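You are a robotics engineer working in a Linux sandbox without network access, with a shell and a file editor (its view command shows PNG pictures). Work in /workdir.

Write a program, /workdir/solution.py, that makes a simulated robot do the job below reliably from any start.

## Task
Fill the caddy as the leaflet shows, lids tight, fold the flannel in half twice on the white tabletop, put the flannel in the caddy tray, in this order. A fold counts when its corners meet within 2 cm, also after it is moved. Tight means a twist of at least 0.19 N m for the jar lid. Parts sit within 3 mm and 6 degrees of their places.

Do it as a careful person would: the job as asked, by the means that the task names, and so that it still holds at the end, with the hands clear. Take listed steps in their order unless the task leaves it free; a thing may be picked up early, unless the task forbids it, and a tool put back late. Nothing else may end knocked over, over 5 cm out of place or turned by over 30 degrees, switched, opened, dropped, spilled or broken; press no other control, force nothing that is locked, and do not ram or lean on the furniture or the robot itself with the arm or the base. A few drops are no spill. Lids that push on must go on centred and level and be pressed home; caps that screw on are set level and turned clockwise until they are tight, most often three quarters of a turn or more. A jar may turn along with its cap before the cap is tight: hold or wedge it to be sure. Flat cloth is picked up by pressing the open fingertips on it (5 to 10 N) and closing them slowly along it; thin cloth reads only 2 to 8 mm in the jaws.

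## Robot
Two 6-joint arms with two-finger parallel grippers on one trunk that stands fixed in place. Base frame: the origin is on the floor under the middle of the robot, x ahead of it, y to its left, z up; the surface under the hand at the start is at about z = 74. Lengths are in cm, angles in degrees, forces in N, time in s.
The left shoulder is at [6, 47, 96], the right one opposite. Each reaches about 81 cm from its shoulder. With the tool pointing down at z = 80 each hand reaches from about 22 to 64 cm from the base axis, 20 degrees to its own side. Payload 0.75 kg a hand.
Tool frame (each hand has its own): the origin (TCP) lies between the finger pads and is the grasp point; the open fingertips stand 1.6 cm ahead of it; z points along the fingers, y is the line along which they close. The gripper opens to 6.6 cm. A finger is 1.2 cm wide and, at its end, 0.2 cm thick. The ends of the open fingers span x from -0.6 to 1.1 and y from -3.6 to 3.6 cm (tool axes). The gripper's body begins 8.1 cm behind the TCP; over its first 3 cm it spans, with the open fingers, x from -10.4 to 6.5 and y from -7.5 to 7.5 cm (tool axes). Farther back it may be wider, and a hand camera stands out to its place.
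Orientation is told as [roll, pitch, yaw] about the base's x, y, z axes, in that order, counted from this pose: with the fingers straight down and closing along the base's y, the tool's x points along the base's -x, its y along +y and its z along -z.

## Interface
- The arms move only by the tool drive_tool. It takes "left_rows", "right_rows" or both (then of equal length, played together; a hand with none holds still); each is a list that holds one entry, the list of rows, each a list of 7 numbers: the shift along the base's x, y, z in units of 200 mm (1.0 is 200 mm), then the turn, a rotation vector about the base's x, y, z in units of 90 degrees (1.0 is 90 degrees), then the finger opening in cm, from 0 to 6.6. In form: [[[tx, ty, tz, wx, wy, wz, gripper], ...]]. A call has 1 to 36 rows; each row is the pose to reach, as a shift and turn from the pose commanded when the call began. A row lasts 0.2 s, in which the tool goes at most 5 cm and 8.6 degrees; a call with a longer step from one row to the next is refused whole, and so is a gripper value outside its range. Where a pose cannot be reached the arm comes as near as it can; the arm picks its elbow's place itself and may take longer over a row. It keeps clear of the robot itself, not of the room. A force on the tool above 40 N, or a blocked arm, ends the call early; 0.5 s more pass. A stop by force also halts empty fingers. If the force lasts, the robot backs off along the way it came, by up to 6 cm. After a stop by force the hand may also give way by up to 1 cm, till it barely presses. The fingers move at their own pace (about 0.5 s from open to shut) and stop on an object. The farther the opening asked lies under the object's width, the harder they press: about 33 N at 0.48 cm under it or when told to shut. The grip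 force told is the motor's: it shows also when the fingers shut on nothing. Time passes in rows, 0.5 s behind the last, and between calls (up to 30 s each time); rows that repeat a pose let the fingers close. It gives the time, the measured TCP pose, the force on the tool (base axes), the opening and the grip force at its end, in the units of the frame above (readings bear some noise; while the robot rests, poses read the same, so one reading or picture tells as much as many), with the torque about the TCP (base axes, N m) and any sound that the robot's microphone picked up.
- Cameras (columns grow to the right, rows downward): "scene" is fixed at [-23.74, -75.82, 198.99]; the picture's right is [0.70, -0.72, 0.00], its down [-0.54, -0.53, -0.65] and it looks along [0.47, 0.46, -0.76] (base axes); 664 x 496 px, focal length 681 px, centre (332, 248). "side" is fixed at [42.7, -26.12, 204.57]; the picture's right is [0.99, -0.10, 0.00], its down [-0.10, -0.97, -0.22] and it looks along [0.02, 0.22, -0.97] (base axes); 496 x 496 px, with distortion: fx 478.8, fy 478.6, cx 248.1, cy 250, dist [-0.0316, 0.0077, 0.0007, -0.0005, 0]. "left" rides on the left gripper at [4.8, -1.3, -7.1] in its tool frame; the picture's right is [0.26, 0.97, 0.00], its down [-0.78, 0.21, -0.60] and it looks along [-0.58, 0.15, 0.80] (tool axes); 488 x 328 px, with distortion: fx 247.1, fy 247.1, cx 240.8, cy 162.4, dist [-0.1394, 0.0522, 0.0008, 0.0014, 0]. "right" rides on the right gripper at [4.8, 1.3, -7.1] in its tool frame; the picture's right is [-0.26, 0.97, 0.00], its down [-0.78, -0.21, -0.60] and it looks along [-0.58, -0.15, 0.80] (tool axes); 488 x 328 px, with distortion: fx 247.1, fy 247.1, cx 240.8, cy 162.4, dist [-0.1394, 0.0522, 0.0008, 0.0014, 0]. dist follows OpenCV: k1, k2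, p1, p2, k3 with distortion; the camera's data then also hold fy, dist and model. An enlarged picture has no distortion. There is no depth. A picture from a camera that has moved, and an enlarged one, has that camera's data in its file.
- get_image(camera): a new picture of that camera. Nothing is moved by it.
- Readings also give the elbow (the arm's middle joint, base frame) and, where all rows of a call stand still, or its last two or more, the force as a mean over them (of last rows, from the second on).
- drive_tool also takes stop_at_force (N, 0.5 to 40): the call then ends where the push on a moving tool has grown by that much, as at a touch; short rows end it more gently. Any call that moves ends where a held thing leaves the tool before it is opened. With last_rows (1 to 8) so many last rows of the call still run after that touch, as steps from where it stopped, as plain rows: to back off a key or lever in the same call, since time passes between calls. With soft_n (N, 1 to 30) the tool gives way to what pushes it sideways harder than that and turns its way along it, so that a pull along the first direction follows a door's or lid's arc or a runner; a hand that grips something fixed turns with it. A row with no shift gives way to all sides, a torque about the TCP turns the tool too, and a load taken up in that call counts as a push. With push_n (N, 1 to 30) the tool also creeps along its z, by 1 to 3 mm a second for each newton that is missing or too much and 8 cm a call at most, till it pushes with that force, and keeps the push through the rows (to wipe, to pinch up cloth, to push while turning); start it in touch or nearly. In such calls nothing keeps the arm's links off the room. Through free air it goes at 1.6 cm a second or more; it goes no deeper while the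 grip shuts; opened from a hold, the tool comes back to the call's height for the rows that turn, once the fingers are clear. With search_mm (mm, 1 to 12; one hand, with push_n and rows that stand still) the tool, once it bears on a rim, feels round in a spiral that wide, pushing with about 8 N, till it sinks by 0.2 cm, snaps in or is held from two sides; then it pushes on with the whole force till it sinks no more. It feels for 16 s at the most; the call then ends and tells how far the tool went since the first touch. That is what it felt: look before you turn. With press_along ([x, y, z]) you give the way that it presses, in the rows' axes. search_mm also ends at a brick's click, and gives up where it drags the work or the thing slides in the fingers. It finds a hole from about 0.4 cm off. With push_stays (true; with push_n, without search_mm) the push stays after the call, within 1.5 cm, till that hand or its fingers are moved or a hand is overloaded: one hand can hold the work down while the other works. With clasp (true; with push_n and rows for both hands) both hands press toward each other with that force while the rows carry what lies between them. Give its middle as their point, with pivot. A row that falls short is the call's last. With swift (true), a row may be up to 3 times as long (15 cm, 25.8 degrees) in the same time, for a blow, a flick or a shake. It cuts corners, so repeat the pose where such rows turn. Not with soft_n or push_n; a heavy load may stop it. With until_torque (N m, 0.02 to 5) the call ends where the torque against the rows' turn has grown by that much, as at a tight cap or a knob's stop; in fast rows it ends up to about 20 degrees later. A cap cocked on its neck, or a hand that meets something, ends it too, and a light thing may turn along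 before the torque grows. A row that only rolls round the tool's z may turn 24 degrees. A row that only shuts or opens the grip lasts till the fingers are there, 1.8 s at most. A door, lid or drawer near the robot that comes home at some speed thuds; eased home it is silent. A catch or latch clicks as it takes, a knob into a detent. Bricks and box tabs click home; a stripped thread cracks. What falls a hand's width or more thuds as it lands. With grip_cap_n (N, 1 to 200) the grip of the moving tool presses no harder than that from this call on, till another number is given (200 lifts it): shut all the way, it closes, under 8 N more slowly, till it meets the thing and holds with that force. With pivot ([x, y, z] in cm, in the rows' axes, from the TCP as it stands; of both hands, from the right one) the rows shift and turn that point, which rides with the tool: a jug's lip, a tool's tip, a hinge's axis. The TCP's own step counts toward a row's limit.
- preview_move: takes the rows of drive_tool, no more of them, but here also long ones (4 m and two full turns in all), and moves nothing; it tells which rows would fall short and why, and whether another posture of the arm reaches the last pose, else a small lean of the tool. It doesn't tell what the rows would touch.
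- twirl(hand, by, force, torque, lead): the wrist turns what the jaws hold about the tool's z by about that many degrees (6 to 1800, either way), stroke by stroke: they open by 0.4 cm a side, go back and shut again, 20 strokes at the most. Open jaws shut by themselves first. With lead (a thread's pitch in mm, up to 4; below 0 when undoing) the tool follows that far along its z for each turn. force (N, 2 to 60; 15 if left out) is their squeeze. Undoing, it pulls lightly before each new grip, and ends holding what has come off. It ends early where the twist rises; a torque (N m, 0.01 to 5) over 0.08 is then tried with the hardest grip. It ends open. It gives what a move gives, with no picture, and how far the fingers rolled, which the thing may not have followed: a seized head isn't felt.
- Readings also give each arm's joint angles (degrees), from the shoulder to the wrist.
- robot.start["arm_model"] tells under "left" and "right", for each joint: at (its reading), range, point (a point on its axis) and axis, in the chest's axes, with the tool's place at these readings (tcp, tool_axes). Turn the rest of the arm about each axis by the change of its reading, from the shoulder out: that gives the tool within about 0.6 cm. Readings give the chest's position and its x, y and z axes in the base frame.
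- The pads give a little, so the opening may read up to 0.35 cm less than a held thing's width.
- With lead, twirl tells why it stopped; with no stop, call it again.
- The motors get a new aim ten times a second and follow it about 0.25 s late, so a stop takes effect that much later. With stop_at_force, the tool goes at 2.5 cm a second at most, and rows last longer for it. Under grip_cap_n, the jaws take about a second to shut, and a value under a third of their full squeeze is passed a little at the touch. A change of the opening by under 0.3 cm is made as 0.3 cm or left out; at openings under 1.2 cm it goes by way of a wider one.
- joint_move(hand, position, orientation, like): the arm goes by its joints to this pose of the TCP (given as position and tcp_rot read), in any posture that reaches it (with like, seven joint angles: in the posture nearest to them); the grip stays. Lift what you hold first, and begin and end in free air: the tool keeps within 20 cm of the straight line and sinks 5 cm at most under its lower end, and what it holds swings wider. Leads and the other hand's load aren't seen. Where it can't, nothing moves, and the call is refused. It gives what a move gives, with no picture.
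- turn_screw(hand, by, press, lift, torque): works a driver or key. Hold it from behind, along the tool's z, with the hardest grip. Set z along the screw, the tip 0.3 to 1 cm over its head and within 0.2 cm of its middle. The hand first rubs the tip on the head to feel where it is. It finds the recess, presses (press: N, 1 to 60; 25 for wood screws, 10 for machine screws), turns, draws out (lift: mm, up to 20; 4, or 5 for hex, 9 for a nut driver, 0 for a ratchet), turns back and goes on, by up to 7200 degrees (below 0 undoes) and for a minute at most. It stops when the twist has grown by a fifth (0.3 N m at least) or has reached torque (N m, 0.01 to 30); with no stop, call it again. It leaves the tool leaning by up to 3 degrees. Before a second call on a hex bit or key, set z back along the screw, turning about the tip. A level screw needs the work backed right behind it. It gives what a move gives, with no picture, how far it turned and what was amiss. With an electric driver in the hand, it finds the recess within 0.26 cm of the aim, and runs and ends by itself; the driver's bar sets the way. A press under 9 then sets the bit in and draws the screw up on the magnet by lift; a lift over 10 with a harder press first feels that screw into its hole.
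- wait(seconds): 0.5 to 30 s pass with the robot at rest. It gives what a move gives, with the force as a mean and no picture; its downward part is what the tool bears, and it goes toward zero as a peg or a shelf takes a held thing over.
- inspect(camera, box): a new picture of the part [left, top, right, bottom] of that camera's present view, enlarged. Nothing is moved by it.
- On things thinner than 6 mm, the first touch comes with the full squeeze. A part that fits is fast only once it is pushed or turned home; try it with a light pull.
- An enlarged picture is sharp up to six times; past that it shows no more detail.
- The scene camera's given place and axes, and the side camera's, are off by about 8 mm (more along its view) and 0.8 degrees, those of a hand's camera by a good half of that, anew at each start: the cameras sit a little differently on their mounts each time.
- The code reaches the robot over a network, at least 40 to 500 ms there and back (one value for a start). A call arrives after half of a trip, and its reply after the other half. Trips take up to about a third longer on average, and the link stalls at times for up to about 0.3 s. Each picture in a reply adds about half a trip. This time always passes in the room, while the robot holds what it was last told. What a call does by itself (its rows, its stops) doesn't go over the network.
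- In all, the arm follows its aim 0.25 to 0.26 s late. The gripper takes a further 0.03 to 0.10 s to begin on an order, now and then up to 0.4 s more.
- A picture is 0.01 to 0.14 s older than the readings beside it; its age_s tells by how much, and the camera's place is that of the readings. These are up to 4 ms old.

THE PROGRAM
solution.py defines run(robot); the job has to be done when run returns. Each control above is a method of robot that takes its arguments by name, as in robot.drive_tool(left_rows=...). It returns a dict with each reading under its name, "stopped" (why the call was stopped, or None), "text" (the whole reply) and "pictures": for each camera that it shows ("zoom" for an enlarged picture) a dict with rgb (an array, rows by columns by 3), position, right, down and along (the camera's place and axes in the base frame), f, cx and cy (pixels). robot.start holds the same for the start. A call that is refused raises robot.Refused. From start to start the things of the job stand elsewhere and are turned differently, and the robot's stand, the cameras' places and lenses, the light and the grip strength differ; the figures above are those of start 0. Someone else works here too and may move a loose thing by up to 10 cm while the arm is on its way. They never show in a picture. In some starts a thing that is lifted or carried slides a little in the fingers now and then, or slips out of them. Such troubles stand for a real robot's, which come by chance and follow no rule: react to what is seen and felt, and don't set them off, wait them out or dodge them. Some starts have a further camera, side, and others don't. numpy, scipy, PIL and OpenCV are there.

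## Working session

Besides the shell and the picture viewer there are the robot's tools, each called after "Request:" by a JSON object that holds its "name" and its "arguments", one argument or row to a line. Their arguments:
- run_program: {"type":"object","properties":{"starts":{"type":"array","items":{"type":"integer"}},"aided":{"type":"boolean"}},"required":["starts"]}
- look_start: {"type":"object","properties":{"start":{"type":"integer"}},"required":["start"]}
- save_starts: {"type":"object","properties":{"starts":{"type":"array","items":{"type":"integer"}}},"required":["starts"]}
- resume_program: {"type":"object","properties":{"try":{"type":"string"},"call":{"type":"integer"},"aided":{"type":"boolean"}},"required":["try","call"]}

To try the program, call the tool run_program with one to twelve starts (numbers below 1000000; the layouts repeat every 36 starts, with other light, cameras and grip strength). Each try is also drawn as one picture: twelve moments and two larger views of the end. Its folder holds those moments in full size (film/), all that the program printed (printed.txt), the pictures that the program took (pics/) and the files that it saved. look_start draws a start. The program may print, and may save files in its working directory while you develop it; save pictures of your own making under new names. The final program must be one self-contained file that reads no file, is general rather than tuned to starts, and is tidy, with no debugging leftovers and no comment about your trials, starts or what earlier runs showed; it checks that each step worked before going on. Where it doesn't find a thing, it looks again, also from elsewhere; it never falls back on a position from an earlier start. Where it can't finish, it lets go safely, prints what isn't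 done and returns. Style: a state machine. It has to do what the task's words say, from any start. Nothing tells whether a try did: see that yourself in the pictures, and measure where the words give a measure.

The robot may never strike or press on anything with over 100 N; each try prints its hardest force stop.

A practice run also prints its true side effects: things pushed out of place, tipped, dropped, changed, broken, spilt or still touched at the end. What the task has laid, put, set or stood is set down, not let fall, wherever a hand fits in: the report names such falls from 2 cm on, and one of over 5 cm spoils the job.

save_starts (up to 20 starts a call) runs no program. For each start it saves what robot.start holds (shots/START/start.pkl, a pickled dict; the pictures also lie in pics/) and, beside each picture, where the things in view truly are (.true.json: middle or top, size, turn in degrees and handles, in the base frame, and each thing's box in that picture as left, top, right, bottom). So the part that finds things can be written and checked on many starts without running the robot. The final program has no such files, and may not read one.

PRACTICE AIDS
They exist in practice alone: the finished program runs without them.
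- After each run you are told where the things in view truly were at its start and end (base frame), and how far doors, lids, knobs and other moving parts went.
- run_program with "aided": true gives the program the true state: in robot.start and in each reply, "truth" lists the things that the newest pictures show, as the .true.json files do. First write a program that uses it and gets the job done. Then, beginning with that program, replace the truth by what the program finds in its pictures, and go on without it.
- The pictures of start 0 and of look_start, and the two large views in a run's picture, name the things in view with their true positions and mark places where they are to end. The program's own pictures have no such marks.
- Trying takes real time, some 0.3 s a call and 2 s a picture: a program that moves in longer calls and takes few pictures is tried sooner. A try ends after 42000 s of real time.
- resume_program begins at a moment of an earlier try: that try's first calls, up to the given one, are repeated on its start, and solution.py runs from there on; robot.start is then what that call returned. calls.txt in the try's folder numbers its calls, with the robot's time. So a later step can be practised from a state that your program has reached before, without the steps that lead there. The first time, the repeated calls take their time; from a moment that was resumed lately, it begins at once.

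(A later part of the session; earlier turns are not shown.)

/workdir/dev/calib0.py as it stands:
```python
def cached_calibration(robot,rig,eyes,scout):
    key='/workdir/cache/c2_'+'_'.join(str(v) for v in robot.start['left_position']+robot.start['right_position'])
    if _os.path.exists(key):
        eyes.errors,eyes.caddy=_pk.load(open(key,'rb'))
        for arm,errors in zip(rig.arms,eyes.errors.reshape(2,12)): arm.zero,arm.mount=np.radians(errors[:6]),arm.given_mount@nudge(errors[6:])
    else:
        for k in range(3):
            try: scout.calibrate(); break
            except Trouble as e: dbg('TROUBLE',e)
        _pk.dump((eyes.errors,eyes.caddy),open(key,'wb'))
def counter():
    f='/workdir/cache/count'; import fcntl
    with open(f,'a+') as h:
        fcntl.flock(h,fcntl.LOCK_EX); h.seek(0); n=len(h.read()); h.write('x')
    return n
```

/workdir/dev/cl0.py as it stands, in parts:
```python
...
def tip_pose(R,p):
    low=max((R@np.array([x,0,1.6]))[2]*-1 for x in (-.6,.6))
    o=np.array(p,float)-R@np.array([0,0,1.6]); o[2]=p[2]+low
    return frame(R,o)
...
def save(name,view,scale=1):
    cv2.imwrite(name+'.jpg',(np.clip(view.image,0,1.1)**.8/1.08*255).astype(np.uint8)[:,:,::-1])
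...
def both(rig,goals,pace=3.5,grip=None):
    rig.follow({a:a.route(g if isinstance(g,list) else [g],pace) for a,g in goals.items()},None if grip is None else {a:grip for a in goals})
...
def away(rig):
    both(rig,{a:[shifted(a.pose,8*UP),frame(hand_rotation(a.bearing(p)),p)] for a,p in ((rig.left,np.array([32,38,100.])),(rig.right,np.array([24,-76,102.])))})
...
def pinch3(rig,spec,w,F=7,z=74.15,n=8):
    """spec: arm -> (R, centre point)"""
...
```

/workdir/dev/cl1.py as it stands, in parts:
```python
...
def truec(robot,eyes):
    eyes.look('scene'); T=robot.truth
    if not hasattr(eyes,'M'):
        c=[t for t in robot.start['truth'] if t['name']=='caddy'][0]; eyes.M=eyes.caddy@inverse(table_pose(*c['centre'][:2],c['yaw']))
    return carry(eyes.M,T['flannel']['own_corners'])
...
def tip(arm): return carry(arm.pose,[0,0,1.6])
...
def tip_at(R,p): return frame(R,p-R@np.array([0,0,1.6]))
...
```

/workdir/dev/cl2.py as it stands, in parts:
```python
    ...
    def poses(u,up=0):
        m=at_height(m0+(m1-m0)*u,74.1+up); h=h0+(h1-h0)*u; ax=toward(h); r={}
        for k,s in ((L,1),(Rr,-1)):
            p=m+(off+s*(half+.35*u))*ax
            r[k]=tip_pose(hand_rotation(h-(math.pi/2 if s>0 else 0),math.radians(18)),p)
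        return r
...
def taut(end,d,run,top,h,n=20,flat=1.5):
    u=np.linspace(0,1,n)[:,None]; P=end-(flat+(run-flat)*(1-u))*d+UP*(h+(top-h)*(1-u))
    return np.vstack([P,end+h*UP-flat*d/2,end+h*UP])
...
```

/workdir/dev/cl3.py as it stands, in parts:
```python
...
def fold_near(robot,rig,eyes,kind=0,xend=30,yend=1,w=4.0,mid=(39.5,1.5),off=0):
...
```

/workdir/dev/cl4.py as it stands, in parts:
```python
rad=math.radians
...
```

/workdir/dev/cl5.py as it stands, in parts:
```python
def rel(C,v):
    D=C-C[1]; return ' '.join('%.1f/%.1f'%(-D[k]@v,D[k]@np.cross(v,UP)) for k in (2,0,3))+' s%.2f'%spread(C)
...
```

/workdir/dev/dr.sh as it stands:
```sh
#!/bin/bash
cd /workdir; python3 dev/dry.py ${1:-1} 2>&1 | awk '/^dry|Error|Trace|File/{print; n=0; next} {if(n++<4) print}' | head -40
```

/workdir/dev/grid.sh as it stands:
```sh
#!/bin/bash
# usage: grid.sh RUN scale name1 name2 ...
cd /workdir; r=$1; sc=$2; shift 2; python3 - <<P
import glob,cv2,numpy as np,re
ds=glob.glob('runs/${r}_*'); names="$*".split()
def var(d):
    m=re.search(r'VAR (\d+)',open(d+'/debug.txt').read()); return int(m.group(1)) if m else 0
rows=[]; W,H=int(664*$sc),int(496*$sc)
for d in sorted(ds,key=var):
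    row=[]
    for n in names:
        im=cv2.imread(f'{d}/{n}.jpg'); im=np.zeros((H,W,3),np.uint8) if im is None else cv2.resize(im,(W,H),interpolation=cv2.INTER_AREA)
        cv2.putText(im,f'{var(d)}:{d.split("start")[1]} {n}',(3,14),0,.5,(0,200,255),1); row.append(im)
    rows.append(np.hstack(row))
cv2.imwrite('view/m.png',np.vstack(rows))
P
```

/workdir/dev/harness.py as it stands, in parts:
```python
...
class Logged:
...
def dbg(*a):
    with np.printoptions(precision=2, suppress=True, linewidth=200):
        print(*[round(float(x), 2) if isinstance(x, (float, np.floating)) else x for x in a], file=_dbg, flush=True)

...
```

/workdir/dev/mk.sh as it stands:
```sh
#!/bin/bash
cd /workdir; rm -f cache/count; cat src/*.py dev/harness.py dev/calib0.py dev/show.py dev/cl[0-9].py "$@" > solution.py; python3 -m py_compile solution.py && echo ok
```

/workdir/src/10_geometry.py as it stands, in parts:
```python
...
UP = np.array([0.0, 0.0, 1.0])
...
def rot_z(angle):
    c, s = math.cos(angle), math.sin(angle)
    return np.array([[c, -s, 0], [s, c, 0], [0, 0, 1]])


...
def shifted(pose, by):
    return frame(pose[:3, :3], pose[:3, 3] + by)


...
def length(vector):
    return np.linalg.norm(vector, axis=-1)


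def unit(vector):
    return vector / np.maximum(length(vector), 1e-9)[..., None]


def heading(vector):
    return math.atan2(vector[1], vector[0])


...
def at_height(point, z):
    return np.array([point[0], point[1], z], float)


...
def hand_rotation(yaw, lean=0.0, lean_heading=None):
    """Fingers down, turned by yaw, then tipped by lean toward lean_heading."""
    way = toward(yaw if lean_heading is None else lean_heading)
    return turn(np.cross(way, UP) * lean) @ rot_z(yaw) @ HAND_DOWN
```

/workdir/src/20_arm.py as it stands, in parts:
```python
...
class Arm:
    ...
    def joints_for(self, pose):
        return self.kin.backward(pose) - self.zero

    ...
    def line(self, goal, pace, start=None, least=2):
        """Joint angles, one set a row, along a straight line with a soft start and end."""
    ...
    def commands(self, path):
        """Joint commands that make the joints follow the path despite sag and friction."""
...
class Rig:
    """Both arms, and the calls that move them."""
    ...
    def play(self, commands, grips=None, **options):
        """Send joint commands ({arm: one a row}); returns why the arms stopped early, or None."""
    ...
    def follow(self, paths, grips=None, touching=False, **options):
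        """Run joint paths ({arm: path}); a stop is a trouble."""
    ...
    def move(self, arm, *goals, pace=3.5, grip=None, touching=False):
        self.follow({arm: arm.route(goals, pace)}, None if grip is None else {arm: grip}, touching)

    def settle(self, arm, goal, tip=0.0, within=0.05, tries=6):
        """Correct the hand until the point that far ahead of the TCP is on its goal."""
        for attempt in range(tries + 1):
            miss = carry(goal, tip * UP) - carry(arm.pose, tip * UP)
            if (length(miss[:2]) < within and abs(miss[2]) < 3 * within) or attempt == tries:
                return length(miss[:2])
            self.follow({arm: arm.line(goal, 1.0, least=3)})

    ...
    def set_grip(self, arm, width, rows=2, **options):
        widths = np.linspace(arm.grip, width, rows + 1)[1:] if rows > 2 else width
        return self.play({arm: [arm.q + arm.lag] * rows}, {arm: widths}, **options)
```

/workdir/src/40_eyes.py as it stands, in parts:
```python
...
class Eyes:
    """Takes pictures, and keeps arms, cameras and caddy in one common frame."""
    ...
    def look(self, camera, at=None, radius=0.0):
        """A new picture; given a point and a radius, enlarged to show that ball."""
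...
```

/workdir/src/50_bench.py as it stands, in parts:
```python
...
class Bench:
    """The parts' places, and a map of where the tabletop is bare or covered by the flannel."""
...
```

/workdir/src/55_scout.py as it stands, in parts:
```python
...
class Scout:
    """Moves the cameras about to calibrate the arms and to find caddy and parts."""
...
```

Request:
{"name": "run_program", "arguments": {
  "starts": [33,69,105,141,177,213],
  "aided": true
}}

```text
start 33: the program ran to its end; ended at 278 s after 162 calls; force stops 0; side effects: none; picture: runs/053_start33/film.png
truly, at the start (base frame, cm): caddy middle [46.9, -31.0, 75.5], turned 70.0 degrees; soaking jar middle [32.6, 28.0, 76.8], turned -9.0 degrees; ring sieve middle [32.9, 40.0, 76.3], turned 20.0 degrees; silver wash bottle middle [48.6, 54.4, 78.5], turned 135.0 degrees; eye loupe middle [44.2, 34.2, 76.2], turned -122.0 degrees; ring brush middle [26.3, 32.2, 78.5], turned -59.0 degrees; jar lid middle [54.0, 41.6, 74.7], turned 42.0 degrees; bottle cap middle [50.0, 23.3, 75.0], turned -127.0 degrees; flannel middle [47.0, 6.3, 74.2], its own corners [[30.8, 19.1, 74.1], [33.7, -9.3, 74.3], [63.2, -6.6, 74.1], [60.5, 21.9, 74.1]], 97% lying open; white tabletop top [56.2, 7.5, 74.0], turned -90.0 degrees; caddy tray top [42.6, -29.5, 74.8], turned 70.0 degrees
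truly, at the end (base frame, cm): caddy middle [46.9, -31.0, 75.5], turned 70.0 degrees; soaking jar middle [32.6, 28.0, 76.8], turned -9.0 degrees; ring sieve middle [32.9, 40.0, 76.3], turned 20.0 degrees; silver wash bottle middle [48.6, 54.4, 78.5], turned 135.0 degrees; eye loupe middle [44.2, 34.2, 76.2], turned -122.0 degrees; ring brush middle [26.3, 32.2, 78.5], turned -59.0 degrees; jar lid middle [54.0, 41.6, 74.7], turned 42.0 degrees; bottle cap middle [50.0, 23.3, 75.0], turned -127.0 degrees; flannel middle [37.3, 2.9, 74.9], its own corners [[45.6, 0.3, 74.1], [44.4, -2.7, 74.2], [42.6, -3.8, 74.1], [44.6, -0.4, 74.3]], 23% lying open; white tabletop top [56.2, 7.5, 74.0], turned -90.0 degrees; caddy tray top [42.6, -29.5, 74.8], turned 70.0 degrees

start 69: the program ran to its end; ended at 292 s after 169 calls; force stops 0; side effects: flannel is still touched; picture: runs/053_start69/film.png
truly, at the start (base frame, cm): caddy middle [46.9, -31.1, 75.5], turned 70.0 degrees; soaking jar middle [32.6, 27.9, 76.8], turned -9.0 degrees; ring sieve middle [32.9, 40.0, 76.3], turned 20.0 degrees; silver wash bottle middle [48.6, 54.3, 78.5], turned 135.0 degrees; eye loupe middle [44.2, 34.2, 76.2], turned -122.0 degrees; ring brush middle [26.3, 32.2, 78.5], turned -59.0 degrees; jar lid middle [54.0, 41.6, 74.7], turned 42.0 degrees; bottle cap middle [50.0, 23.3, 75.0], turned -127.0 degrees; flannel middle [47.0, 6.3, 74.2], its own corners [[30.8, 19.1, 74.1], [33.6, -9.3, 74.3], [63.2, -6.6, 74.1], [60.5, 21.9, 74.1]], 97% lying open; white tabletop top [56.2, 7.5, 74.0], turned -90.0 degrees; caddy tray top [42.6, -29.5, 74.8], turned 70.0 degrees
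truly, at the end (base frame, cm): caddy middle [46.9, -31.1, 75.5], turned 70.0 degrees; soaking jar middle [32.6, 27.9, 76.8], turned -9.0 degrees; ring sieve middle [32.9, 40.0, 76.3], turned 20.0 degrees; silver wash bottle middle [48.6, 54.3, 78.5], turned 135.0 degrees; eye loupe middle [44.2, 34.2, 76.2], turned -122.0 degrees; ring brush middle [26.3, 32.2, 78.5], turned -59.0 degrees; jar lid middle [54.0, 41.6, 74.7], turned 42.0 degrees; bottle cap middle [50.0, 23.3, 75.0], turned -127.0 degrees; flannel middle [40.3, -1.2, 74.7], its own corners [[43.8, -12.6, 74.1], [49.4, -4.3, 74.2], [44.8, -7.3, 74.1], [40.4, -12.5, 74.2]], 31% lying open; white tabletop top [56.2, 7.5, 74.0], turned -90.0 degrees; caddy tray top [42.6, -29.5, 74.8], turned 70.0 degrees; leaflet middle [77.1, -5.0, 87.3], turned -91.0 degrees

start 105: the program ran to its end; ended at 275 s after 151 calls; force stops 0; side effects: flannel is still touched; picture: runs/053_start105/film.png
truly, at the start (base frame, cm): caddy middle [46.9, -31.1, 75.5], turned 70.0 degrees; soaking jar middle [32.6, 27.9, 76.8], turned -9.0 degrees; ring sieve middle [32.9, 40.0, 76.3], turned 20.0 degrees; silver wash bottle middle [48.6, 54.3, 78.5], turned 135.0 degrees; eye loupe middle [44.2, 34.2, 76.2], turned -122.0 degrees; ring brush middle [26.3, 32.2, 78.5], turned -59.0 degrees; jar lid middle [54.0, 41.6, 74.7], turned 42.0 degrees; bottle cap middle [50.0, 23.3, 75.0], turned -127.0 degrees; flannel middle [47.0, 6.3, 74.2], its own corners [[30.8, 19.1, 74.1], [33.6, -9.3, 74.3], [63.2, -6.6, 74.1], [60.5, 21.9, 74.1]], 97% lying open; white tabletop top [56.2, 7.5, 74.0], turned -90.0 degrees; caddy tray top [42.6, -29.5, 74.8], turned 70.0 degrees
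truly, at the end (base frame, cm): caddy middle [46.9, -31.1, 75.5], turned 70.0 degrees; soaking jar middle [32.6, 27.9, 76.8], turned -9.0 degrees; ring sieve middle [32.9, 40.0, 76.3], turned 20.0 degrees; silver wash bottle middle [48.6, 54.3, 78.5], turned 135.0 degrees; eye loupe middle [44.2, 34.2, 76.2], turned -122.0 degrees; ring brush middle [26.3, 32.2, 78.5], turned -59.0 degrees; jar lid middle [54.0, 41.6, 74.7], turned 42.0 degrees; bottle cap middle [50.0, 23.3, 75.0], turned -127.0 degrees; flannel middle [36.6, 0.5, 74.6], its own corners [[43.4, -7.7, 74.1], [40.3, -8.9, 74.3], [38.1, -9.2, 74.1], [40.3, -8.2, 74.4]], 28% lying open; white tabletop top [56.2, 7.5, 74.0], turned -90.0 degrees; caddy tray top [42.6, -29.5, 74.8], turned 70.0 degrees; leaflet middle [77.1, -5.0, 87.3], turned -91.0 degrees

start 141: the program ran to its end; ended at 307 s after 153 calls; force stops 0; side effects: flannel is still touched; picture: runs/053_start141/film.png
truly, at the start (base frame, cm): caddy middle [46.9, -31.1, 75.5], turned 70.0 degrees; soaking jar middle [32.6, 27.9, 76.8], turned -9.0 degrees; ring sieve middle [32.9, 40.0, 76.3], turned 20.0 degrees; silver wash bottle middle [48.6, 54.3, 78.5], turned 135.0 degrees; eye loupe middle [44.2, 34.2, 76.2], turned -122.0 degrees; ring brush middle [26.3, 32.2, 78.5], turned -59.0 degrees; jar lid middle [54.0, 41.6, 74.7], turned 42.0 degrees; bottle cap middle [50.0, 23.3, 75.0], turned -127.0 degrees; flannel middle [47.0, 6.3, 74.2], its own corners [[30.8, 19.1, 74.1], [33.6, -9.3, 74.3], [63.2, -6.6, 74.1], [60.5, 21.9, 74.1]], 97% lying open; white tabletop top [56.2, 7.5, 74.0], turned -90.0 degrees; caddy tray top [42.6, -29.5, 74.8], turned 70.0 degrees
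truly, at the end (base frame, cm): caddy middle [46.9, -31.1, 75.5], turned 70.0 degrees; soaking jar middle [32.6, 27.9, 76.8], turned -9.0 degrees; ring sieve middle [32.9, 40.0, 76.3], turned 20.0 degrees; silver wash bottle middle [48.6, 54.3, 78.5], turned 135.0 degrees; eye loupe middle [44.2, 34.2, 76.2], turned -122.0 degrees; ring brush middle [26.3, 32.2, 78.5], turned -59.0 degrees; jar lid middle [54.0, 41.6, 74.7], turned 42.0 degrees; bottle cap middle [50.0, 23.3, 75.0], turned -127.0 degrees; flannel middle [37.3, 0.5, 74.8], its own corners [[43.3, -8.3, 74.2], [43.0, -7.6, 74.1], [41.1, -6.7, 74.1], [41.4, -8.7, 74.4]], 27% lying open; white tabletop top [56.2, 7.5, 74.0], turned -90.0 degrees; caddy tray top [42.6, -29.5, 74.8], turned 70.0 degrees; leaflet middle [77.1, -5.0, 87.3], turned -91.0 degrees

start 177: the program ran to its end; ended at 279 s after 160 calls; force stops 0; side effects: none; picture: runs/053_start177/film.png
truly, at the start (base frame, cm): caddy middle [46.9, -31.1, 75.5], turned 70.0 degrees; soaking jar middle [32.6, 27.9, 76.8], turned -9.0 degrees; ring sieve middle [32.9, 40.0, 76.3], turned 20.0 degrees; silver wash bottle middle [48.6, 54.3, 78.5], turned 135.0 degrees; eye loupe middle [44.2, 34.2, 76.2], turned -122.0 degrees; ring brush middle [26.3, 32.2, 78.5], turned -59.0 degrees; jar lid middle [54.0, 41.6, 74.7], turned 42.0 degrees; bottle cap middle [50.0, 23.3, 75.0], turned -127.0 degrees; flannel middle [47.0, 6.3, 74.2], its own corners [[30.8, 19.1, 74.1], [33.6, -9.3, 74.3], [63.2, -6.6, 74.1], [60.5, 21.9, 74.1]], 97% lying open; white tabletop top [56.2, 7.5, 74.0], turned -90.0 degrees; caddy tray top [42.6, -29.5, 74.8], turned 70.0 degrees
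truly, at the end (base frame, cm): caddy middle [46.9, -31.1, 75.5], turned 70.0 degrees; soaking jar middle [32.6, 27.9, 76.8], turned -9.0 degrees; ring sieve middle [32.9, 40.0, 76.3], turned 20.0 degrees; silver wash bottle middle [48.6, 54.3, 78.5], turned 135.0 degrees; eye loupe middle [44.2, 34.2, 76.2], turned -122.0 degrees; ring brush middle [26.3, 32.2, 78.5], turned -59.0 degrees; jar lid middle [54.0, 41.6, 74.7], turned 42.0 degrees; bottle cap middle [50.0, 23.3, 75.0], turned -127.0 degrees; flannel middle [39.7, -0.4, 75.2], its own corners [[43.8, -8.1, 74.1], [48.2, -1.5, 74.4], [43.3, -3.0, 74.1], [42.8, -8.3, 74.2]], 19% lying open; white tabletop top [56.2, 7.5, 74.0], turned -90.0 degrees; caddy tray top [42.6, -29.5, 74.8], turned 70.0 degrees

start 213: the program ran to its end; ended at 292 s after 156 calls; force stops 0; side effects: none; picture: runs/053_start213/film.png
truly, at the start (base frame, cm): caddy middle [46.9, -31.0, 75.5], turned 70.0 degrees; soaking jar middle [32.6, 28.0, 76.8], turned -9.0 degrees; ring sieve middle [32.9, 40.0, 76.3], turned 20.0 degrees; silver wash bottle middle [48.6, 54.4, 78.5], turned 135.0 degrees; eye loupe middle [44.2, 34.2, 76.2], turned -122.0 degrees; ring brush middle [26.3, 32.2, 78.5], turned -59.0 degrees; jar lid middle [54.0, 41.6, 74.7], turned 42.0 degrees; bottle cap middle [50.0, 23.3, 75.0], turned -127.0 degrees; flannel middle [47.0, 6.3, 74.2], its own corners [[30.8, 19.1, 74.1], [33.7, -9.3, 74.3], [63.2, -6.6, 74.1], [60.5, 21.9, 74.1]], 97% lying open; white tabletop top [56.2, 7.5, 74.0], turned -90.0 degrees; caddy tray top [42.6, -29.5, 74.8], turned 70.0 degrees
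truly, at the end (base frame, cm): caddy middle [46.9, -31.0, 75.5], turned 70.0 degrees; soaking jar middle [32.6, 28.0, 76.8], turned -9.0 degrees; ring sieve middle [32.9, 40.0, 76.3], turned 20.0 degrees; silver wash bottle middle [48.6, 54.4, 78.5], turned 135.0 degrees; eye loupe middle [44.2, 34.2, 76.2], turned -122.0 degrees; ring brush middle [26.3, 32.2, 78.5], turned -59.0 degrees; jar lid middle [54.0, 41.6, 74.7], turned 42.0 degrees; bottle cap middle [50.0, 23.3, 75.0], turned -127.0 degrees; flannel middle [35.5, -1.9, 74.4], its own corners [[40.8, -10.7, 74.4], [39.7, -10.8, 74.3], [38.6, -11.2, 74.1], [40.7, -10.6, 74.5]], 27% lying open; white tabletop top [56.2, 7.5, 74.0], turned -90.0 degrees; caddy tray top [42.6, -29.5, 74.8], turned 70.0 degrees
```

```bash
cd /workdir && for s in 33 69 105 141 177 213; do echo "== $s"; grep -E 'VAR|GAP1|FOLD2|^Z|PROBE|CRASH|STOP' runs/053_start$s/debug.txt | tr -s ' ' | cut -c1-260; done; dev/grid.sh 053 0.4 t1 t0 r0 t3 t4 t5
```

```text
== 33
VAR 1
GAP1 [[0.7, 0.2, 0.2], [0.8, 0.1, 0.1]] z [0.1 0.1 0.2 0.3]
FOLD2 L0.28 [-0.2 0.4 0.9 -0.7] [-4.8 5.9 6.3 -5.2] [5.1 2.5 2.9 5.4] R0.29 [-2.6 -3.6 -5.1 -3.7] END -2.0/-0.6 1.9/2.4 0.4/2.1 s4.92
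Z 0.19
PROBE (2, 0, 1.5, 0, 3) tip [ 0.94 -0.43] fz 5.9 moved 0.9/-0.5 1.0/-0.5 1.0/-0.4 1.2/-0.5 now -2.1/-0.6 1.7/2.4 0.7/2.0 s4.84
PROBE (2, 0, -1.5, 0, 3) tip [-1.1 0.06] fz -3.0 moved -0.8/0.1 -0.9/0.1 -0.9/0.0 -0.8/0.0 now -2.0/-0.6 1.7/2.4 0.8/2.1 s4.80
PROBE (3, 0, 0, 1.5, 3) tip [0.16 1.37] fz -2.4 moved -0.6/1.0 -0.5/1.3 -0.2/1.4 -0.1/1.3 now -2.1/-0.3 2.0/2.3 1.2/2.1 s4.83
PROBE (3, 0, 0, -1.5, 3) tip [ 0.27 -1.44] fz 6.9 moved 0.7/-1.4 0.7/-1.6 0.5/-1.8 0.6/-1.7 now -2.1/-0.5 1.8/2.5 1.1/2.2 s4.84
PROBE (-4, 0, 1.5, 0, 3) tip [ 1.06 -0.01] fz 4.1 moved 0.9/-0.0 0.9/-0.1 1.0/-0.0 0.6/0.2 now -2.0/-0.6 1.9/2.4 0.9/1.8 s4.92
PROBE (-4, 0, -1.5, 0, 3) tip [-1.5 0.07] fz 0.1 moved -1.3/0.1 -1.3/0.1 -1.3/-0.0 -1.7/0.5 now -2.0/-0.6 1.9/2.5 0.4/1.4 s4.97
PROBE (2, 4, 1.5, 0, 3) tip [ 1.32 -0.1 ] fz 4.9 moved 1.5/-0.3 1.5/-0.4 1.3/-0.5 1.4/-0.4 now -2.0/-0.7 1.8/2.6 0.3/1.4 s4.99
STOP a hand is out of reach
PROBE (2, -4, 1.5, 0, 3) tip [ 0.67 -0.01] fz 4.3 moved 2.9/-5.9 2.5/-6.6 1.5/-7.2 2.0/-7.5 now -1.6/-1.3 0.8/3.1 -0.2/2.3 s5.08
== 69
VAR 2
GAP1 [[2.3, -1.6, 0.0], [-1.0, -1.8, 0.0]] z [0.1 0.1 0.1 0.1]
FOLD2 L0.32 [ 0.1 -0.2 -0.2 0.2] [-1.5 0.6 1.9 -1.2] [4.2 4. 4.5 4. ] R0.34 [-11.8 -12.1 -8. -4.2] END -3.5/-4.2 -2.9/-9.3 -6.4/-10.0 s11.84
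Z 0.06
PROBE (2, 0, 1.5, 0, 6) tip [ 0.83 -0.49] fz 8.6 moved 0.8/-0.2 1.2/-0.4 0.9/-0.2 0.9/-0.3 now -4.1/-4.3 -3.5/-9.3 -7.0/-9.7 s12.02
PROBE (2, 0, -1.5, 0, 6) tip [-1.28 0.17] fz -1.3 moved -1.2/0.3 -1.1/0.3 -1.3/0.3 -1.3/0.4 now -4.2/-4.3 -3.7/-9.3 -7.2/-9.9 s12.23
PROBE (3, 0, 0, 1.5, 6) tip [-0.08 1.34] fz 0.8 moved -0.0/1.3 0.2/1.2 0.0/1.4 -0.0/1.2 now -4.4/-4.4 -3.8/-9.6 -7.4/-9.9 s12.37
PROBE (3, 0, 0, -1.5, 6) tip [ 0.42 -1.38] fz 9.0 moved 0.5/-1.3 0.3/-1.2 0.6/-1.4 0.7/-1.3 now -4.2/-4.3 -3.6/-9.3 -7.0/-9.7 s12.02
PROBE (-4, 0, 1.5, 0, 6) tip [ 0.72 -0.35] fz 7.2 moved -0.0/-0.1 0.4/0.0 -0.2/0.0 -0.3/-0.1 now -4.6/-4.1 -4.2/-9.3 -7.8/-9.7 s12.38
PROBE (-4, 0, -1.5, 0, 6) tip [-1.03 0.11] fz -2.6 moved -0.2/0.0 -0.5/0.7 -1.1/0.2 -1.2/0.3 now -4.3/-3.5 -4.8/-8.8 -8.4/-9.2 s12.51
PROBE (2, 4, 1.5, 0, 6) tip [ 0.97 -0.6 ] fz 8.0 moved 1.1/-0.8 0.9/-0.9 1.3/-0.6 1.4/-0.4 now -4.1/-3.6 -4.3/-9.1 -7.9/-9.8 s12.60
CRASH ^^^^
== 105
VAR 5
GAP1 [[0.7, -0.1, 0.1], [0.4, -0.0, 0.2]] z [0.1 0.1 0.3 0.2]
FOLD2 L0.31 [-0.5 0.8 0.8 -0.5] [-6.6 6.7 6.5 -6.7] [4.6 2.4 2.6 5. ] R0.70 [-3.3 -4.3 -7.1 -3.9] END -2.1/-0.7 2.7/1.6 -0.5/1.3 s5.35
Z 0.04
PROBE (2, 0, 1.5, 0, 6) tip [ 0.76 -0.52] fz 9.2 moved 0.8/-0.5 0.8/-0.5 0.8/-0.5 0.9/-0.4 now -2.1/-0.7 2.7/1.6 -0.5/1.0 s5.35
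PROBE (2, 0, -1.5, 0, 6) tip [-0.96 0.2 ] fz -2.1 moved -1.0/0.1 -1.1/0.1 -1.1/0.2 -1.1/0.2 now -2.0/-0.7 2.7/1.5 -0.5/0.9 s5.22
PROBE (3, 0, 0, 1.5, 6) tip [-0.13 1.3 ] fz 0.4 moved -0.9/1.1 -0.7/1.3 -0.6/1.5 -0.6/1.5 now -2.2/-0.5 2.9/1.3 -0.4/0.8 s5.32
PROBE (3, 0, 0, -1.5, 6) tip [ 0.36 -1.32] fz 9.9 moved 0.5/-1.2 0.5/-1.2 0.5/-1.3 0.5/-1.3 now -2.2/-0.5 2.8/1.4 -0.4/0.9 s5.34
PROBE (-4, 0, 1.5, 0, 6) tip [ 0.7 -0.35] fz 6.7 moved 0.6/-0.4 0.5/-0.5 0.7/-0.5 0.9/-0.2 now -2.1/-0.6 3.0/1.4 -0.1/0.6 s5.55
PROBE (-4, 0, -1.5, 0, 6) tip [-1.2 0.31] fz -2.2 moved -1.1/0.2 -1.1/0.3 -1.1/0.3 -1.1/0.3 now -2.2/-0.5 3.0/1.4 -0.1/0.6 s5.53
PROBE (2, 4, 1.5, 0, 6) tip [ 0.88 -0.54] fz 8.4 moved 1.0/-0.5 0.9/-0.6 0.9/-0.7 1.0/-0.6 now -2.0/-0.6 3.0/1.5 0.0/0.6 s5.48
CRASH ^^^^
== 141
VAR 3
GAP1 [[0.6, -0.0, 0.2], [0.4, 0.1, 0.2]] z [0.1 0.1 0.3 0.2]
FOLD2 L0.46 [-0.5 0.9 0.8 -0.4] [-4.8 6. 5.9 -4.5] [5.4 3.3 3.6 5.6] R0.73 [-3.6 -4.6 -5.3 -3.2] END -1.9/1.2 0.6/-0.5 -1.7/-0.3 s2.97
Z 0.18
PROBE (2, 0, 1.5, 0, 1.5) tip [ 0.99 -0.18] fz 5.6 moved 1.1/-0.3 1.1/-0.3 1.1/-0.3 1.1/-0.0 now -1.9/1.2 0.6/-0.6 -1.6/-0.8 s3.04
PROBE (2, 0, -1.5, 0, 1.5) tip [-1.29 0.08] fz -3.5 moved -1.1/0.0 -1.0/-0.1 -1.1/-0.0 -1.1/-0.0 now -2.0/1.0 0.5/-0.6 -1.7/-0.8 s2.97
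PROBE (3, 0, 0, 1.5, 1.5) tip [-0.17 1.36] fz -4.2 moved -0.5/0.7 -0.7/0.9 -0.7/1.0 -0.6/1.2 now -1.8/1.3 0.5/-0.7 -1.7/-1.1 s3.05
PROBE (3, 0, 0, -1.5, 1.5) tip [ 0.29 -1.26] fz 5.2 moved 0.6/-1.4 0.7/-1.4 0.7/-1.4 0.8/-1.4 now -1.9/1.3 0.5/-0.7 -1.6/-1.1 s3.12
PROBE (-4, 0, 1.5, 0, 1.5) tip [1.4 0.02] fz 4.1 moved 0.6/0.3 0.6/0.2 0.5/0.2 0.4/0.2 now -1.9/1.2 0.4/-0.8 -1.8/-1.1 s2.97
PROBE (-4, 0, -1.5, 0, 1.5) tip [-1.26 0.06] fz -5.2 moved -1.0/-0.1 -1.1/-0.0 -1.2/-0.0 -1.2/-0.1 now -1.8/1.2 0.3/-0.8 -1.9/-1.1 s2.84
PROBE (2, 4, 1.5, 0, 1.5) tip [ 1.24 -0.09] fz 4.0 moved 1.3/-0.1 1.3/-0.1 1.4/-0.2 1.3/0.0 now -1.8/1.2 0.4/-0.7 -1.9/-1.2 s2.83
CRASH ^^^^
== 177
VAR 4
GAP1 [[0.6, -0.0, 0.2], [0.3, -0.0, 0.2]] z [0.1 0.1 0.3 0.3]
FOLD2 L0.32 [-0.3 0.6 0.6 -0.6] [-3.5 3.3 3.2 -3.8] [3.1 3.6 3.8 3.6] R0.34 [-10.8 -9.6 -4.7 -4.5] END -5.0/-1.3 -4.3/-6.5 -4.5/-6.5 s7.86
Z 0.27
PROBE (2, 0, 1.5, 0, 3) tip [ 0.81 -0.46] fz 6.7 moved 1.3/-0.4 1.1/-0.7 1.6/-0.4 1.6/-0.4 now -4.8/-1.6 -3.8/-6.8 -4.0/-6.8 s7.90
PROBE (2, 0, -1.5, 0, 3) tip [-1.13 0.15] fz -0.8 moved -0.5/0.1 -0.5/-0.0 -0.4/0.1 -0.4/0.2 now -4.8/-1.7 -3.7/-6.9 -3.9/-7.0 s8.00
PROBE (3, 0, 0, 1.5, 3) tip [-0.04 1.27] fz -1.6 moved 0.4/1.2 0.4/1.3 0.3/1.2 0.3/1.2 now -4.8/-1.6 -3.8/-6.8 -4.0/-6.9 s7.98
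PROBE (3, 0, 0, -1.5, 3) tip [ 0.37 -1.22] fz 6.5 moved 0.4/-1.2 0.4/-1.4 0.7/-1.2 0.7/-1.2 now -4.8/-1.8 -3.5/-6.9 -3.7/-7.1 s7.96
PROBE (-4, 0, 1.5, 0, 3) tip [ 0.72 -0.36] fz 5.3 moved -0.3/-0.4 -0.1/-0.2 -1.0/-0.3 -1.6/-0.2 now -4.9/-1.6 -4.4/-6.9 -5.2/-7.1 s8.77
PROBE (-4, 0, -1.5, 0, 3) tip [-1.09 0.09] fz -0.2 moved -1.0/0.1 -0.9/0.5 -1.4/0.1 -1.6/0.1 now -5.0/-1.2 -4.9/-6.4 -5.9/-6.7 s8.87
PROBE (2, 4, 1.5, 0, 3) tip [ 1.29 -0.08] fz 3.6 moved 0.6/-0.1 0.4/-0.5 1.3/-0.1 1.3/0.0 now -4.8/-1.6 -4.0/-6.8 -5.0/-7.1 s8.71
STOP a hand is out of reach
PROBE (2, -4, 1.5, 0, 3) tip [ 0.57 -0.16] fz 5.8 moved 1.4/-1.7 1.2/-2.3 1.8/-2.0 1.8/-2.0 now -4.7/-2.1 -3.5/-7.1 -4.4/-7.5 s8.69
== 213
VAR 0
GAP1 [[0.4, 0.2, 0.1], [0.7, 0.2, 0.1]] z [0.1 0.1 0.2 0.3]
FOLD2 L0.36 [-0.6 0.6 0.6 -0.6] [-3.4 3.6 3.5 -3.4] [3.2 3. 3.2 3.3] R0.29 [-3.3 -3.9 -4.1 -3.8] END -1.0/-0.5 1.0/0.2 1.0/0.3 s2.22
Z -0.04
PROBE (2, 0, 1.5, 0, 1.5) tip [ 0.99 -0.27] fz 5.5 moved 1.0/-0.3 1.0/-0.2 1.1/-0.2 1.1/-0.3 now -1.1/-0.4 1.1/0.2 1.1/0.4 s2.32
PROBE (2, 0, -1.5, 0, 1.5) tip [-1.43 -0.01] fz -4.2 moved -1.2/-0.0 -1.3/-0.0 -1.3/-0.1 -1.3/-0.0 now -1.0/-0.4 1.1/0.3 1.1/0.4 s2.22
PROBE (3, 0, 0, 1.5, 1.5) tip [0.02 1.37] fz -3.7 moved -0.5/1.4 -0.5/1.4 -0.5/1.6 -0.5/1.5 now -1.0/-0.4 1.1/0.1 1.1/0.3 s2.20
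PROBE (3, 0, 0, -1.5, 1.5) tip [ 0.3 -1.32] fz 4.4 moved 0.5/-1.3 0.6/-1.3 0.6/-1.4 0.6/-1.4 now -1.1/-0.4 1.1/0.2 1.1/0.4 s2.32
PROBE (-4, 0, 1.5, 0, 1.5) tip [ 1.06 -0.07] fz 4.5 moved 1.0/-0.0 0.9/-0.0 0.9/-0.0 0.9/-0.0 now -1.0/-0.4 1.1/0.2 1.1/0.4 s2.22
PROBE (-4, 0, -1.5, 0, 1.5) tip [-1.44 0.04] fz -3.3 moved -1.0/-0.2 -1.0/-0.3 -1.0/-0.3 -1.0/-0.2 now -0.9/-0.5 1.1/0.2 1.1/0.3 s2.22
PROBE (2, 4, 1.5, 0, 1.5) tip [ 0.87 -0.2 ] fz 5.0 moved 1.1/-0.4 1.1/-0.3 1.1/-0.4 1.1/-0.4 now -1.0/-0.4 1.1/0.3 1.1/0.4 s2.22
PROBE (2, -4, 1.5, 0, 1.5) tip [ 1.11 -0.39] fz 3.6 moved 0.4/-0.1 0.5/-0.2 0.5/-0.1 0.4/-0.1 now -1.0/-0.5 1.1/0.2 1.0/0.3 s2.28[ WARN:0@0.057] global loadsave.cpp:275 findDecoder imread_('runs/053_start69/t5.jpg'): can't open/read file: check file path/integrity
[ WARN:0@0.071] global loadsave.cpp:275 findDecoder imread_('runs/053_start141/t5.jpg'): can't open/read file: check file path/integrity
[ WARN:0@0.103] global loadsave.cpp:275 findDecoder imread_('runs/053_start105/t5.jpg'): can't open/read file: check file path/integrity
```

View /workdir/view/m.png

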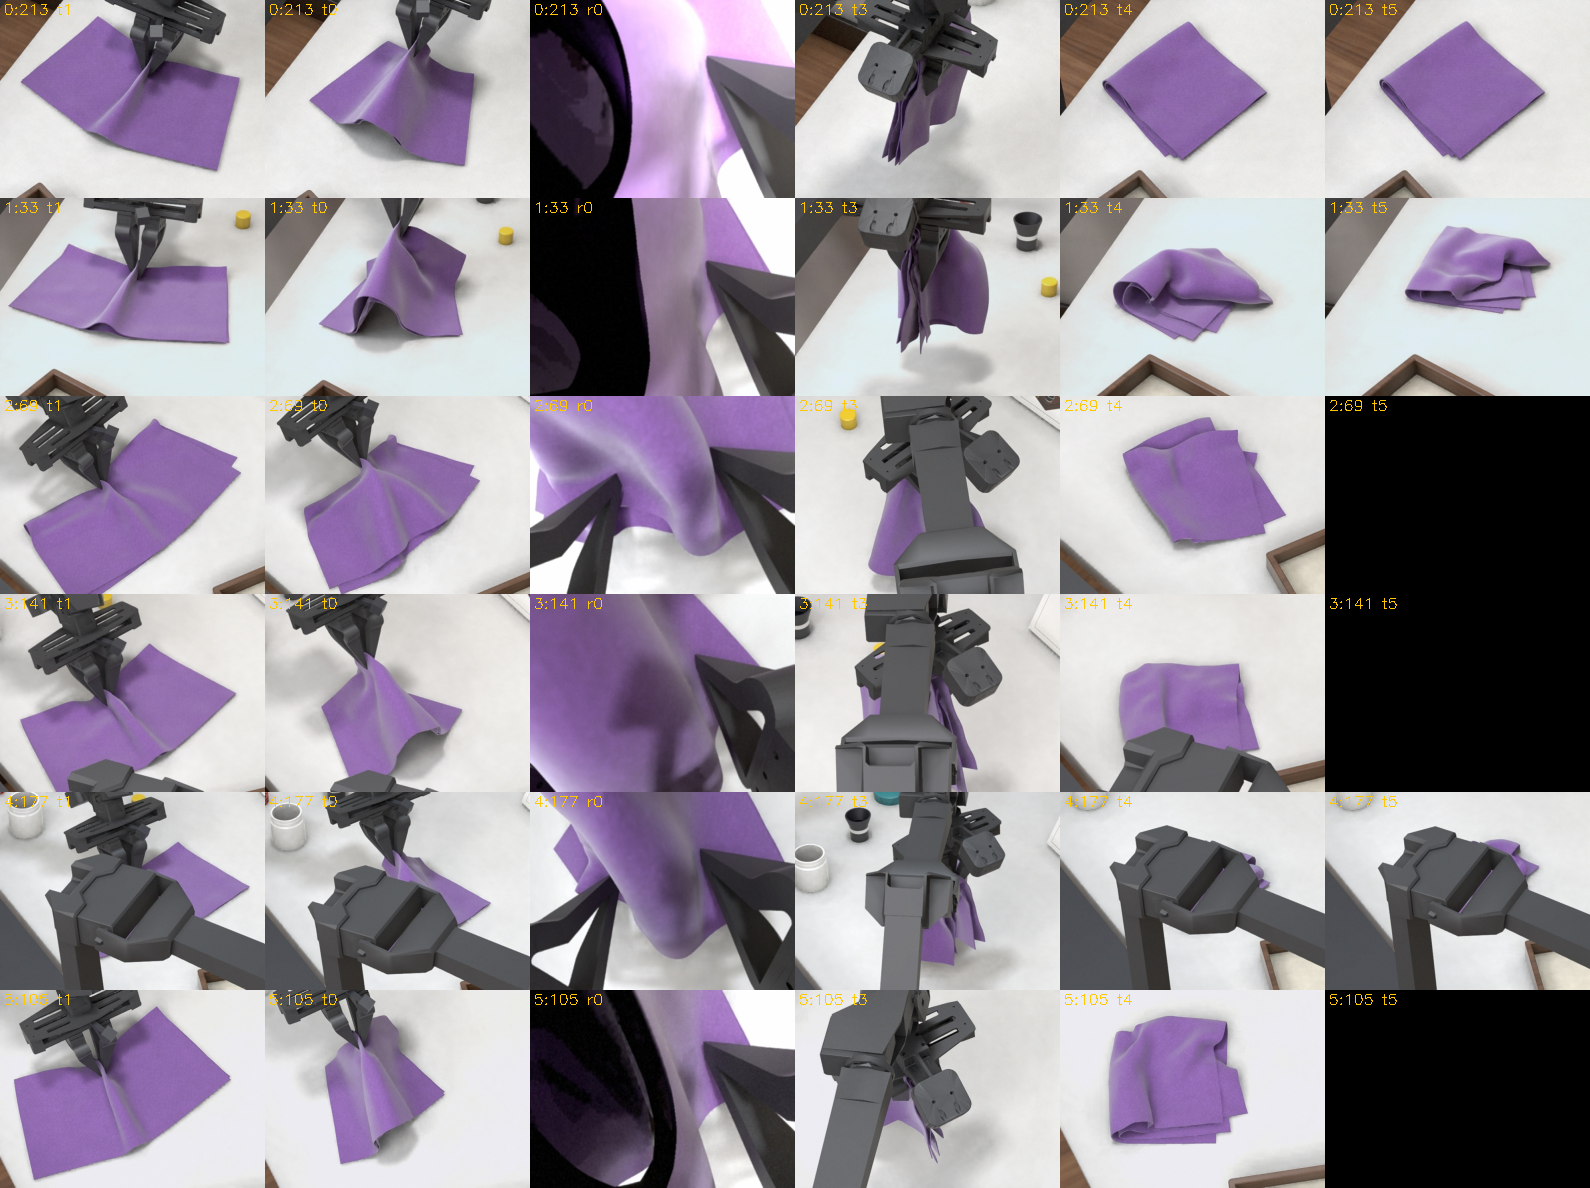

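```bash
cd /workdir
cat >> dev/cl9.py <<'E'
def face_rot(arm,h,lean,flip,at):
    """fingers point along horizontal h, leaning; flip=+1/-1 picks which finger is below"""
    return hand_rotation(heading(h)+flip*math.pi/2,rad(lean),heading(h))
def face_pose(R,c,w):
    up=R[:,1]*np.sign(R[2,1]); return tip_at(R,c+up*(w/2))
def shut_along(rig,poses,widths):
    cs={k:k.commands([k.joints_for(p) for p in P]) for k,P in poses.items()}
    if rig.play({k:c+c[-1:]*2 for k,c in cs.items()},{k:widths for k in cs}): rig.play({k:c[-1:]*5 for k,c in cs.items()},{k:widths[-1] for k in cs})
def enter(rig,eyes,arm,R,e,h,d=2.0,z0=.7,z1=2.6,name=None):
    """e: point under the arch's edge; h: inward"""
    w=6.6; c=lambda dd,z: at_height(e+dd*h,74+z)
    rig.move(arm,face_pose(R,c(-7,7),w),face_pose(R,c(-4,z0+.5),w),grip=w); rig.settle(arm,face_pose(R,c(-3,z0),w),1.6,.1,2)
    if name: save(name+'0',eyes.look(arm.side))
    rig.move(arm,face_pose(R,c(d,z0),w),pace=1.0)
    if name: save(name+'1',eyes.look(arm.side))
    us=np.linspace(0,1,11)[1:]; shut_along(rig,{arm:[face_pose(R,c(d,z0+(z1-z0)*min(1,1.5*u)),w*(1-u)) for u in us]},w*(1-us))
    if name: save(name+'2',eyes.look(arm.side))
    return '%s%.2f'%(arm.side[0],arm.width)
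def opener(rig,arm,R,goal,w=2.2):
    a=tip(arm); rig.play({arm:arm.commands([arm.joints_for(face_pose(R,a,x)) for x in (.7,1.4,w,w)])},{arm:[.7,1.4,w,w]})
    rig.move(arm,face_pose(R,goal,w),pace=.8); us=np.linspace(0,1,5)[1:]; shut_along(rig,{arm:[face_pose(R,goal,w*(1-u)) for u in us]},w*(1-us)); return '%s%.2f'%(arm.side[0],arm.width)
def saddle2(robot,rig,eyes,C,at=0.0,H=5,lean=48,d=2.0,Hr=5):
    L,A=rig.left,rig.right; fw=unit(at_height(C[3]+C[0]-C[2]-C[1],0)); lf=np.cross(UP,fw); m=at_height(C.mean(0),74)+at*fw; log=[]
    RL=hand_rotation(heading(lf),rad(18),heading(-lf)); a=at_height(m+12*lf,74.25); rig.move(L,tip_pose(RL,a+8*UP)); pinch3(rig,{L:(RL,a)},6.6,5,74.2,11); log+=['L%.2f'%L.width]
    rig.play({L:L.commands(L.line(tip_pose(RL,a+H*UP-(.8+H*H/25)*lf),1.2))}); D=truec(robot,eyes); log+=[((D-C)@fw).round(1),((D-C)@lf).round(1)]; save('t0',eyes.look('scene',m+6*lf+3*UP,13))
    e=m+((D-C).mean(0)@lf)*lf+(0 if at else (D-C).mean(0)@fw)*fw; RS={A:face_rot(A,lf,lean,FLIP[1],e),L:face_rot(L,-lf,lean,FLIP[0],e)}
    log.append(enter(rig,eyes,A,RS[A],e,lf,d,name='r')); rig.move(A,face_pose(RS[A],at_height(e+d*lf,74+Hr),0),pace=1.2)
    rig.play({L:L.commands(L.line(tip_pose(RL,at_height(e+12*lf,74+1.5)),1.2))})
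    rig.set_grip(L,4.0,4); rig.move(L,shifted(L.pose,6*UP+3*lf),pace=2); save('t1',eyes.look('scene',m+6*lf+3*UP,13))
    log.append(enter(rig,eyes,L,RS[L],e+14.5*lf,-lf,d,z1=3.0,name='l')); both(rig,{k:face_pose(RS[k],at_height(e+s*lf,77.5),0) for k,s in ((A,d),(L,14.7-d))},1.0)
    save('t2',eyes.look('scene',m+6*lf+3*UP,13)); dbg('SADDLE',*log); return RS,fw,lf
FLIP=[1,-1]
def let_faces(rig,RS,outs,w=2.6):
    ws=[.7,1.4,2.0,w]+[w]*7; os_=[0,0,0,0,.3,.9,1.6,2.3,3,3.6,4]; c={k:tip(k) for k in outs}
    rig.play({k:k.commands([k.joints_for(face_pose(RS[k],c[k]+o*outs[k]-min(.3,.15*x)*UP,x)) for x,o in zip(ws,os_)]) for k in outs},{k:ws for k in outs})
    both(rig,{k:shifted(k.pose,7*UP+2*outs[k]) for k in outs},2)
def hang_faces(robot,rig,eyes,RS,fw,lf,xend=32):
    L,A=rig.left,rig.right; a={k:tip(k) for k in RS}; log=[]
    both(rig,{k:face_pose(RS[k],at_height(a[k],91),0) for k in RS},1.5); D=truec(robot,eyes); log.append((D-tip(A))[[2,1,0,3],2].round(1)); save('t3',eyes.look('scene',(tip(A)+tip(L))/2-7*UP,13))
    T={k:taut(at_height(a[k]+(xend-a[A][0])*fw,74.3),-fw,18,14,.9) for k in RS}
    both(rig,{k:face_pose(RS[k],T[k][0]+2*UP,0) for k in RS},1.5); rig.play({k:k.commands([k.joints_for(face_pose(RS[k],c,0)) for c in T[k]]) for k in RS}); log.append('laid '+rel(truec(robot,eyes),-fw))
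    let_faces(rig,RS,{A:-lf,L:lf}); away(rig); G=truec(robot,eyes); save('t4',eyes.look('scene',np.array([xend+7,2,74]),12)); dbg('FOLD2',*log,'END',rel(G,-fw))
def page_faces(robot,rig,eyes,RS,fw,lf,lean=48,back=2.0,h=1.5):
    L,A=rig.left,rig.right; log=[]; D=truec(robot,eyes)
    far=max(D[[0,3]]@fw); 
    for k in (A,L):
        g=tip(k); reach=length((D[[0,3]].mean(0)-tip(A))[[0,2]]) if k is A else reach
        log.append(opener(rig,k,RS[k],at_height(g+(reach-back)*fw,76.0)))
    D=truec(robot,eyes); log.append((D[[0,3]]-tip(A)).round(1).tolist()); save('t3',eyes.look('scene',(tip(A)+tip(L))/2-5*fw,13)); save('r3',eyes.look('right'))
    a={k:tip(k) for k in RS}; flap=length((D[[0,3]].mean(0)-a[A])[[0,2]]); side=(a[A]-D[[0,3]].mean(0))@lf
    def targets(D): b=at_height(D[[1,2]].mean(0)+flap*fw+side*lf,74+h); return {A:b,L:at_height(b+(a[L]-a[A])@lf*lf,74+h)}
    def rot(k,u):
        s=1 if k is A else -1; return face_rot(k,s*lf,lean+25*math.sin(math.pi*u),FLIP[k is A],None)@rot_z(-s*math.pi*u)
    B=targets(D); us=np.linspace(0,1,31)[1:]
    def pose(k,u):
        b=B[k]+2*fw+1.5*UP; r=length((b-a[k])[:2])/2; return tip_at(rot(k,u),a[k]+(b-a[k])*(1-math.cos(math.pi*u))/2+.8*r*math.sin(math.pi*u)*UP)
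    rig.follow({k:[k.joints_for(pose(k,u)) for u in us] for k in RS}); E=truec(robot,eyes); log.append('slid%.1f/%.1f'%((E-D)[1]@fw,(E-D)[1]@lf)); save('r4',eyes.look('right')); B=targets(E)
    R1={k:rot(k,1) for k in RS}; both(rig,{k:tip_at(R1[k],B[k]) for k in B},.8); log.append('laid '+rel(truec(robot,eyes),fw)); save('r5',eyes.look('right'))
    let_faces(rig,R1,{A:-lf,L:lf}); away(rig); G=truec(robot,eyes); save('t4',eyes.look('scene',G[1]+7*(fw+lf),12)); dbg('FOLD2',*log,'END',rel(G,fw))
E
cat > dev/exp38.py <<'E'
VS=[(0,dict(at=0,H=5)),(1,dict(at=7,H=5)),(1,dict(at=4,H=4))]
def main(robot):
    robot=Logged(robot); n=counter(); rig=Rig(robot); eyes=Eyes(rig); bench=Bench(eyes); cached_calibration(robot,rig,eyes,Scout(rig,eyes,bench)); kind,k1=VS[n%len(VS)]; dbg('VAR',n)
    C=fold_near(robot,rig,eyes,mid=(42,1.5)); S=saddle2(robot,rig,eyes,C,**k1)
    (page_faces if kind else hang_faces)(robot,rig,eyes,*S)
E
dev/mk.sh dev/exp38.py && dev/dr.sh 3
```

```text
ok
REACH left [51.3  2.3 75.6] [-41.  69.  33. -14.  66.  54.]
REACH left [51.7  1.6 81.4] [-41.  64.  34. -14.  69.  53.]
dry 0 done
REACH left [51.3  2.3 75.6] [-41.  69.  33. -14.  66.  54.]
REACH left [51.7  1.6 81.4] [-41.  64.  34. -14.  69.  53.]
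REACH left [37.4  8.7 86.1] [ -32.   32.  117. -109.   56.  180.]
REACH right [37.6 -5.1 86.1] [  37.   34.  112.  112.   53. -178.]
dry 1 done
REACH left [51.3  2.3 75.6] [-41.  69.  33. -14.  66.  54.]
REACH left [51.7  1.6 81.4] [-41.  64.  34. -14.  69.  53.]
REACH left [37.3  8.7 86.1] [ -32.   32.  117. -109.   56.  180.]
REACH right [37.4 -5.2 86. ] [  37.   34.  112.  112.   53. -178.]
dry 2 done
```

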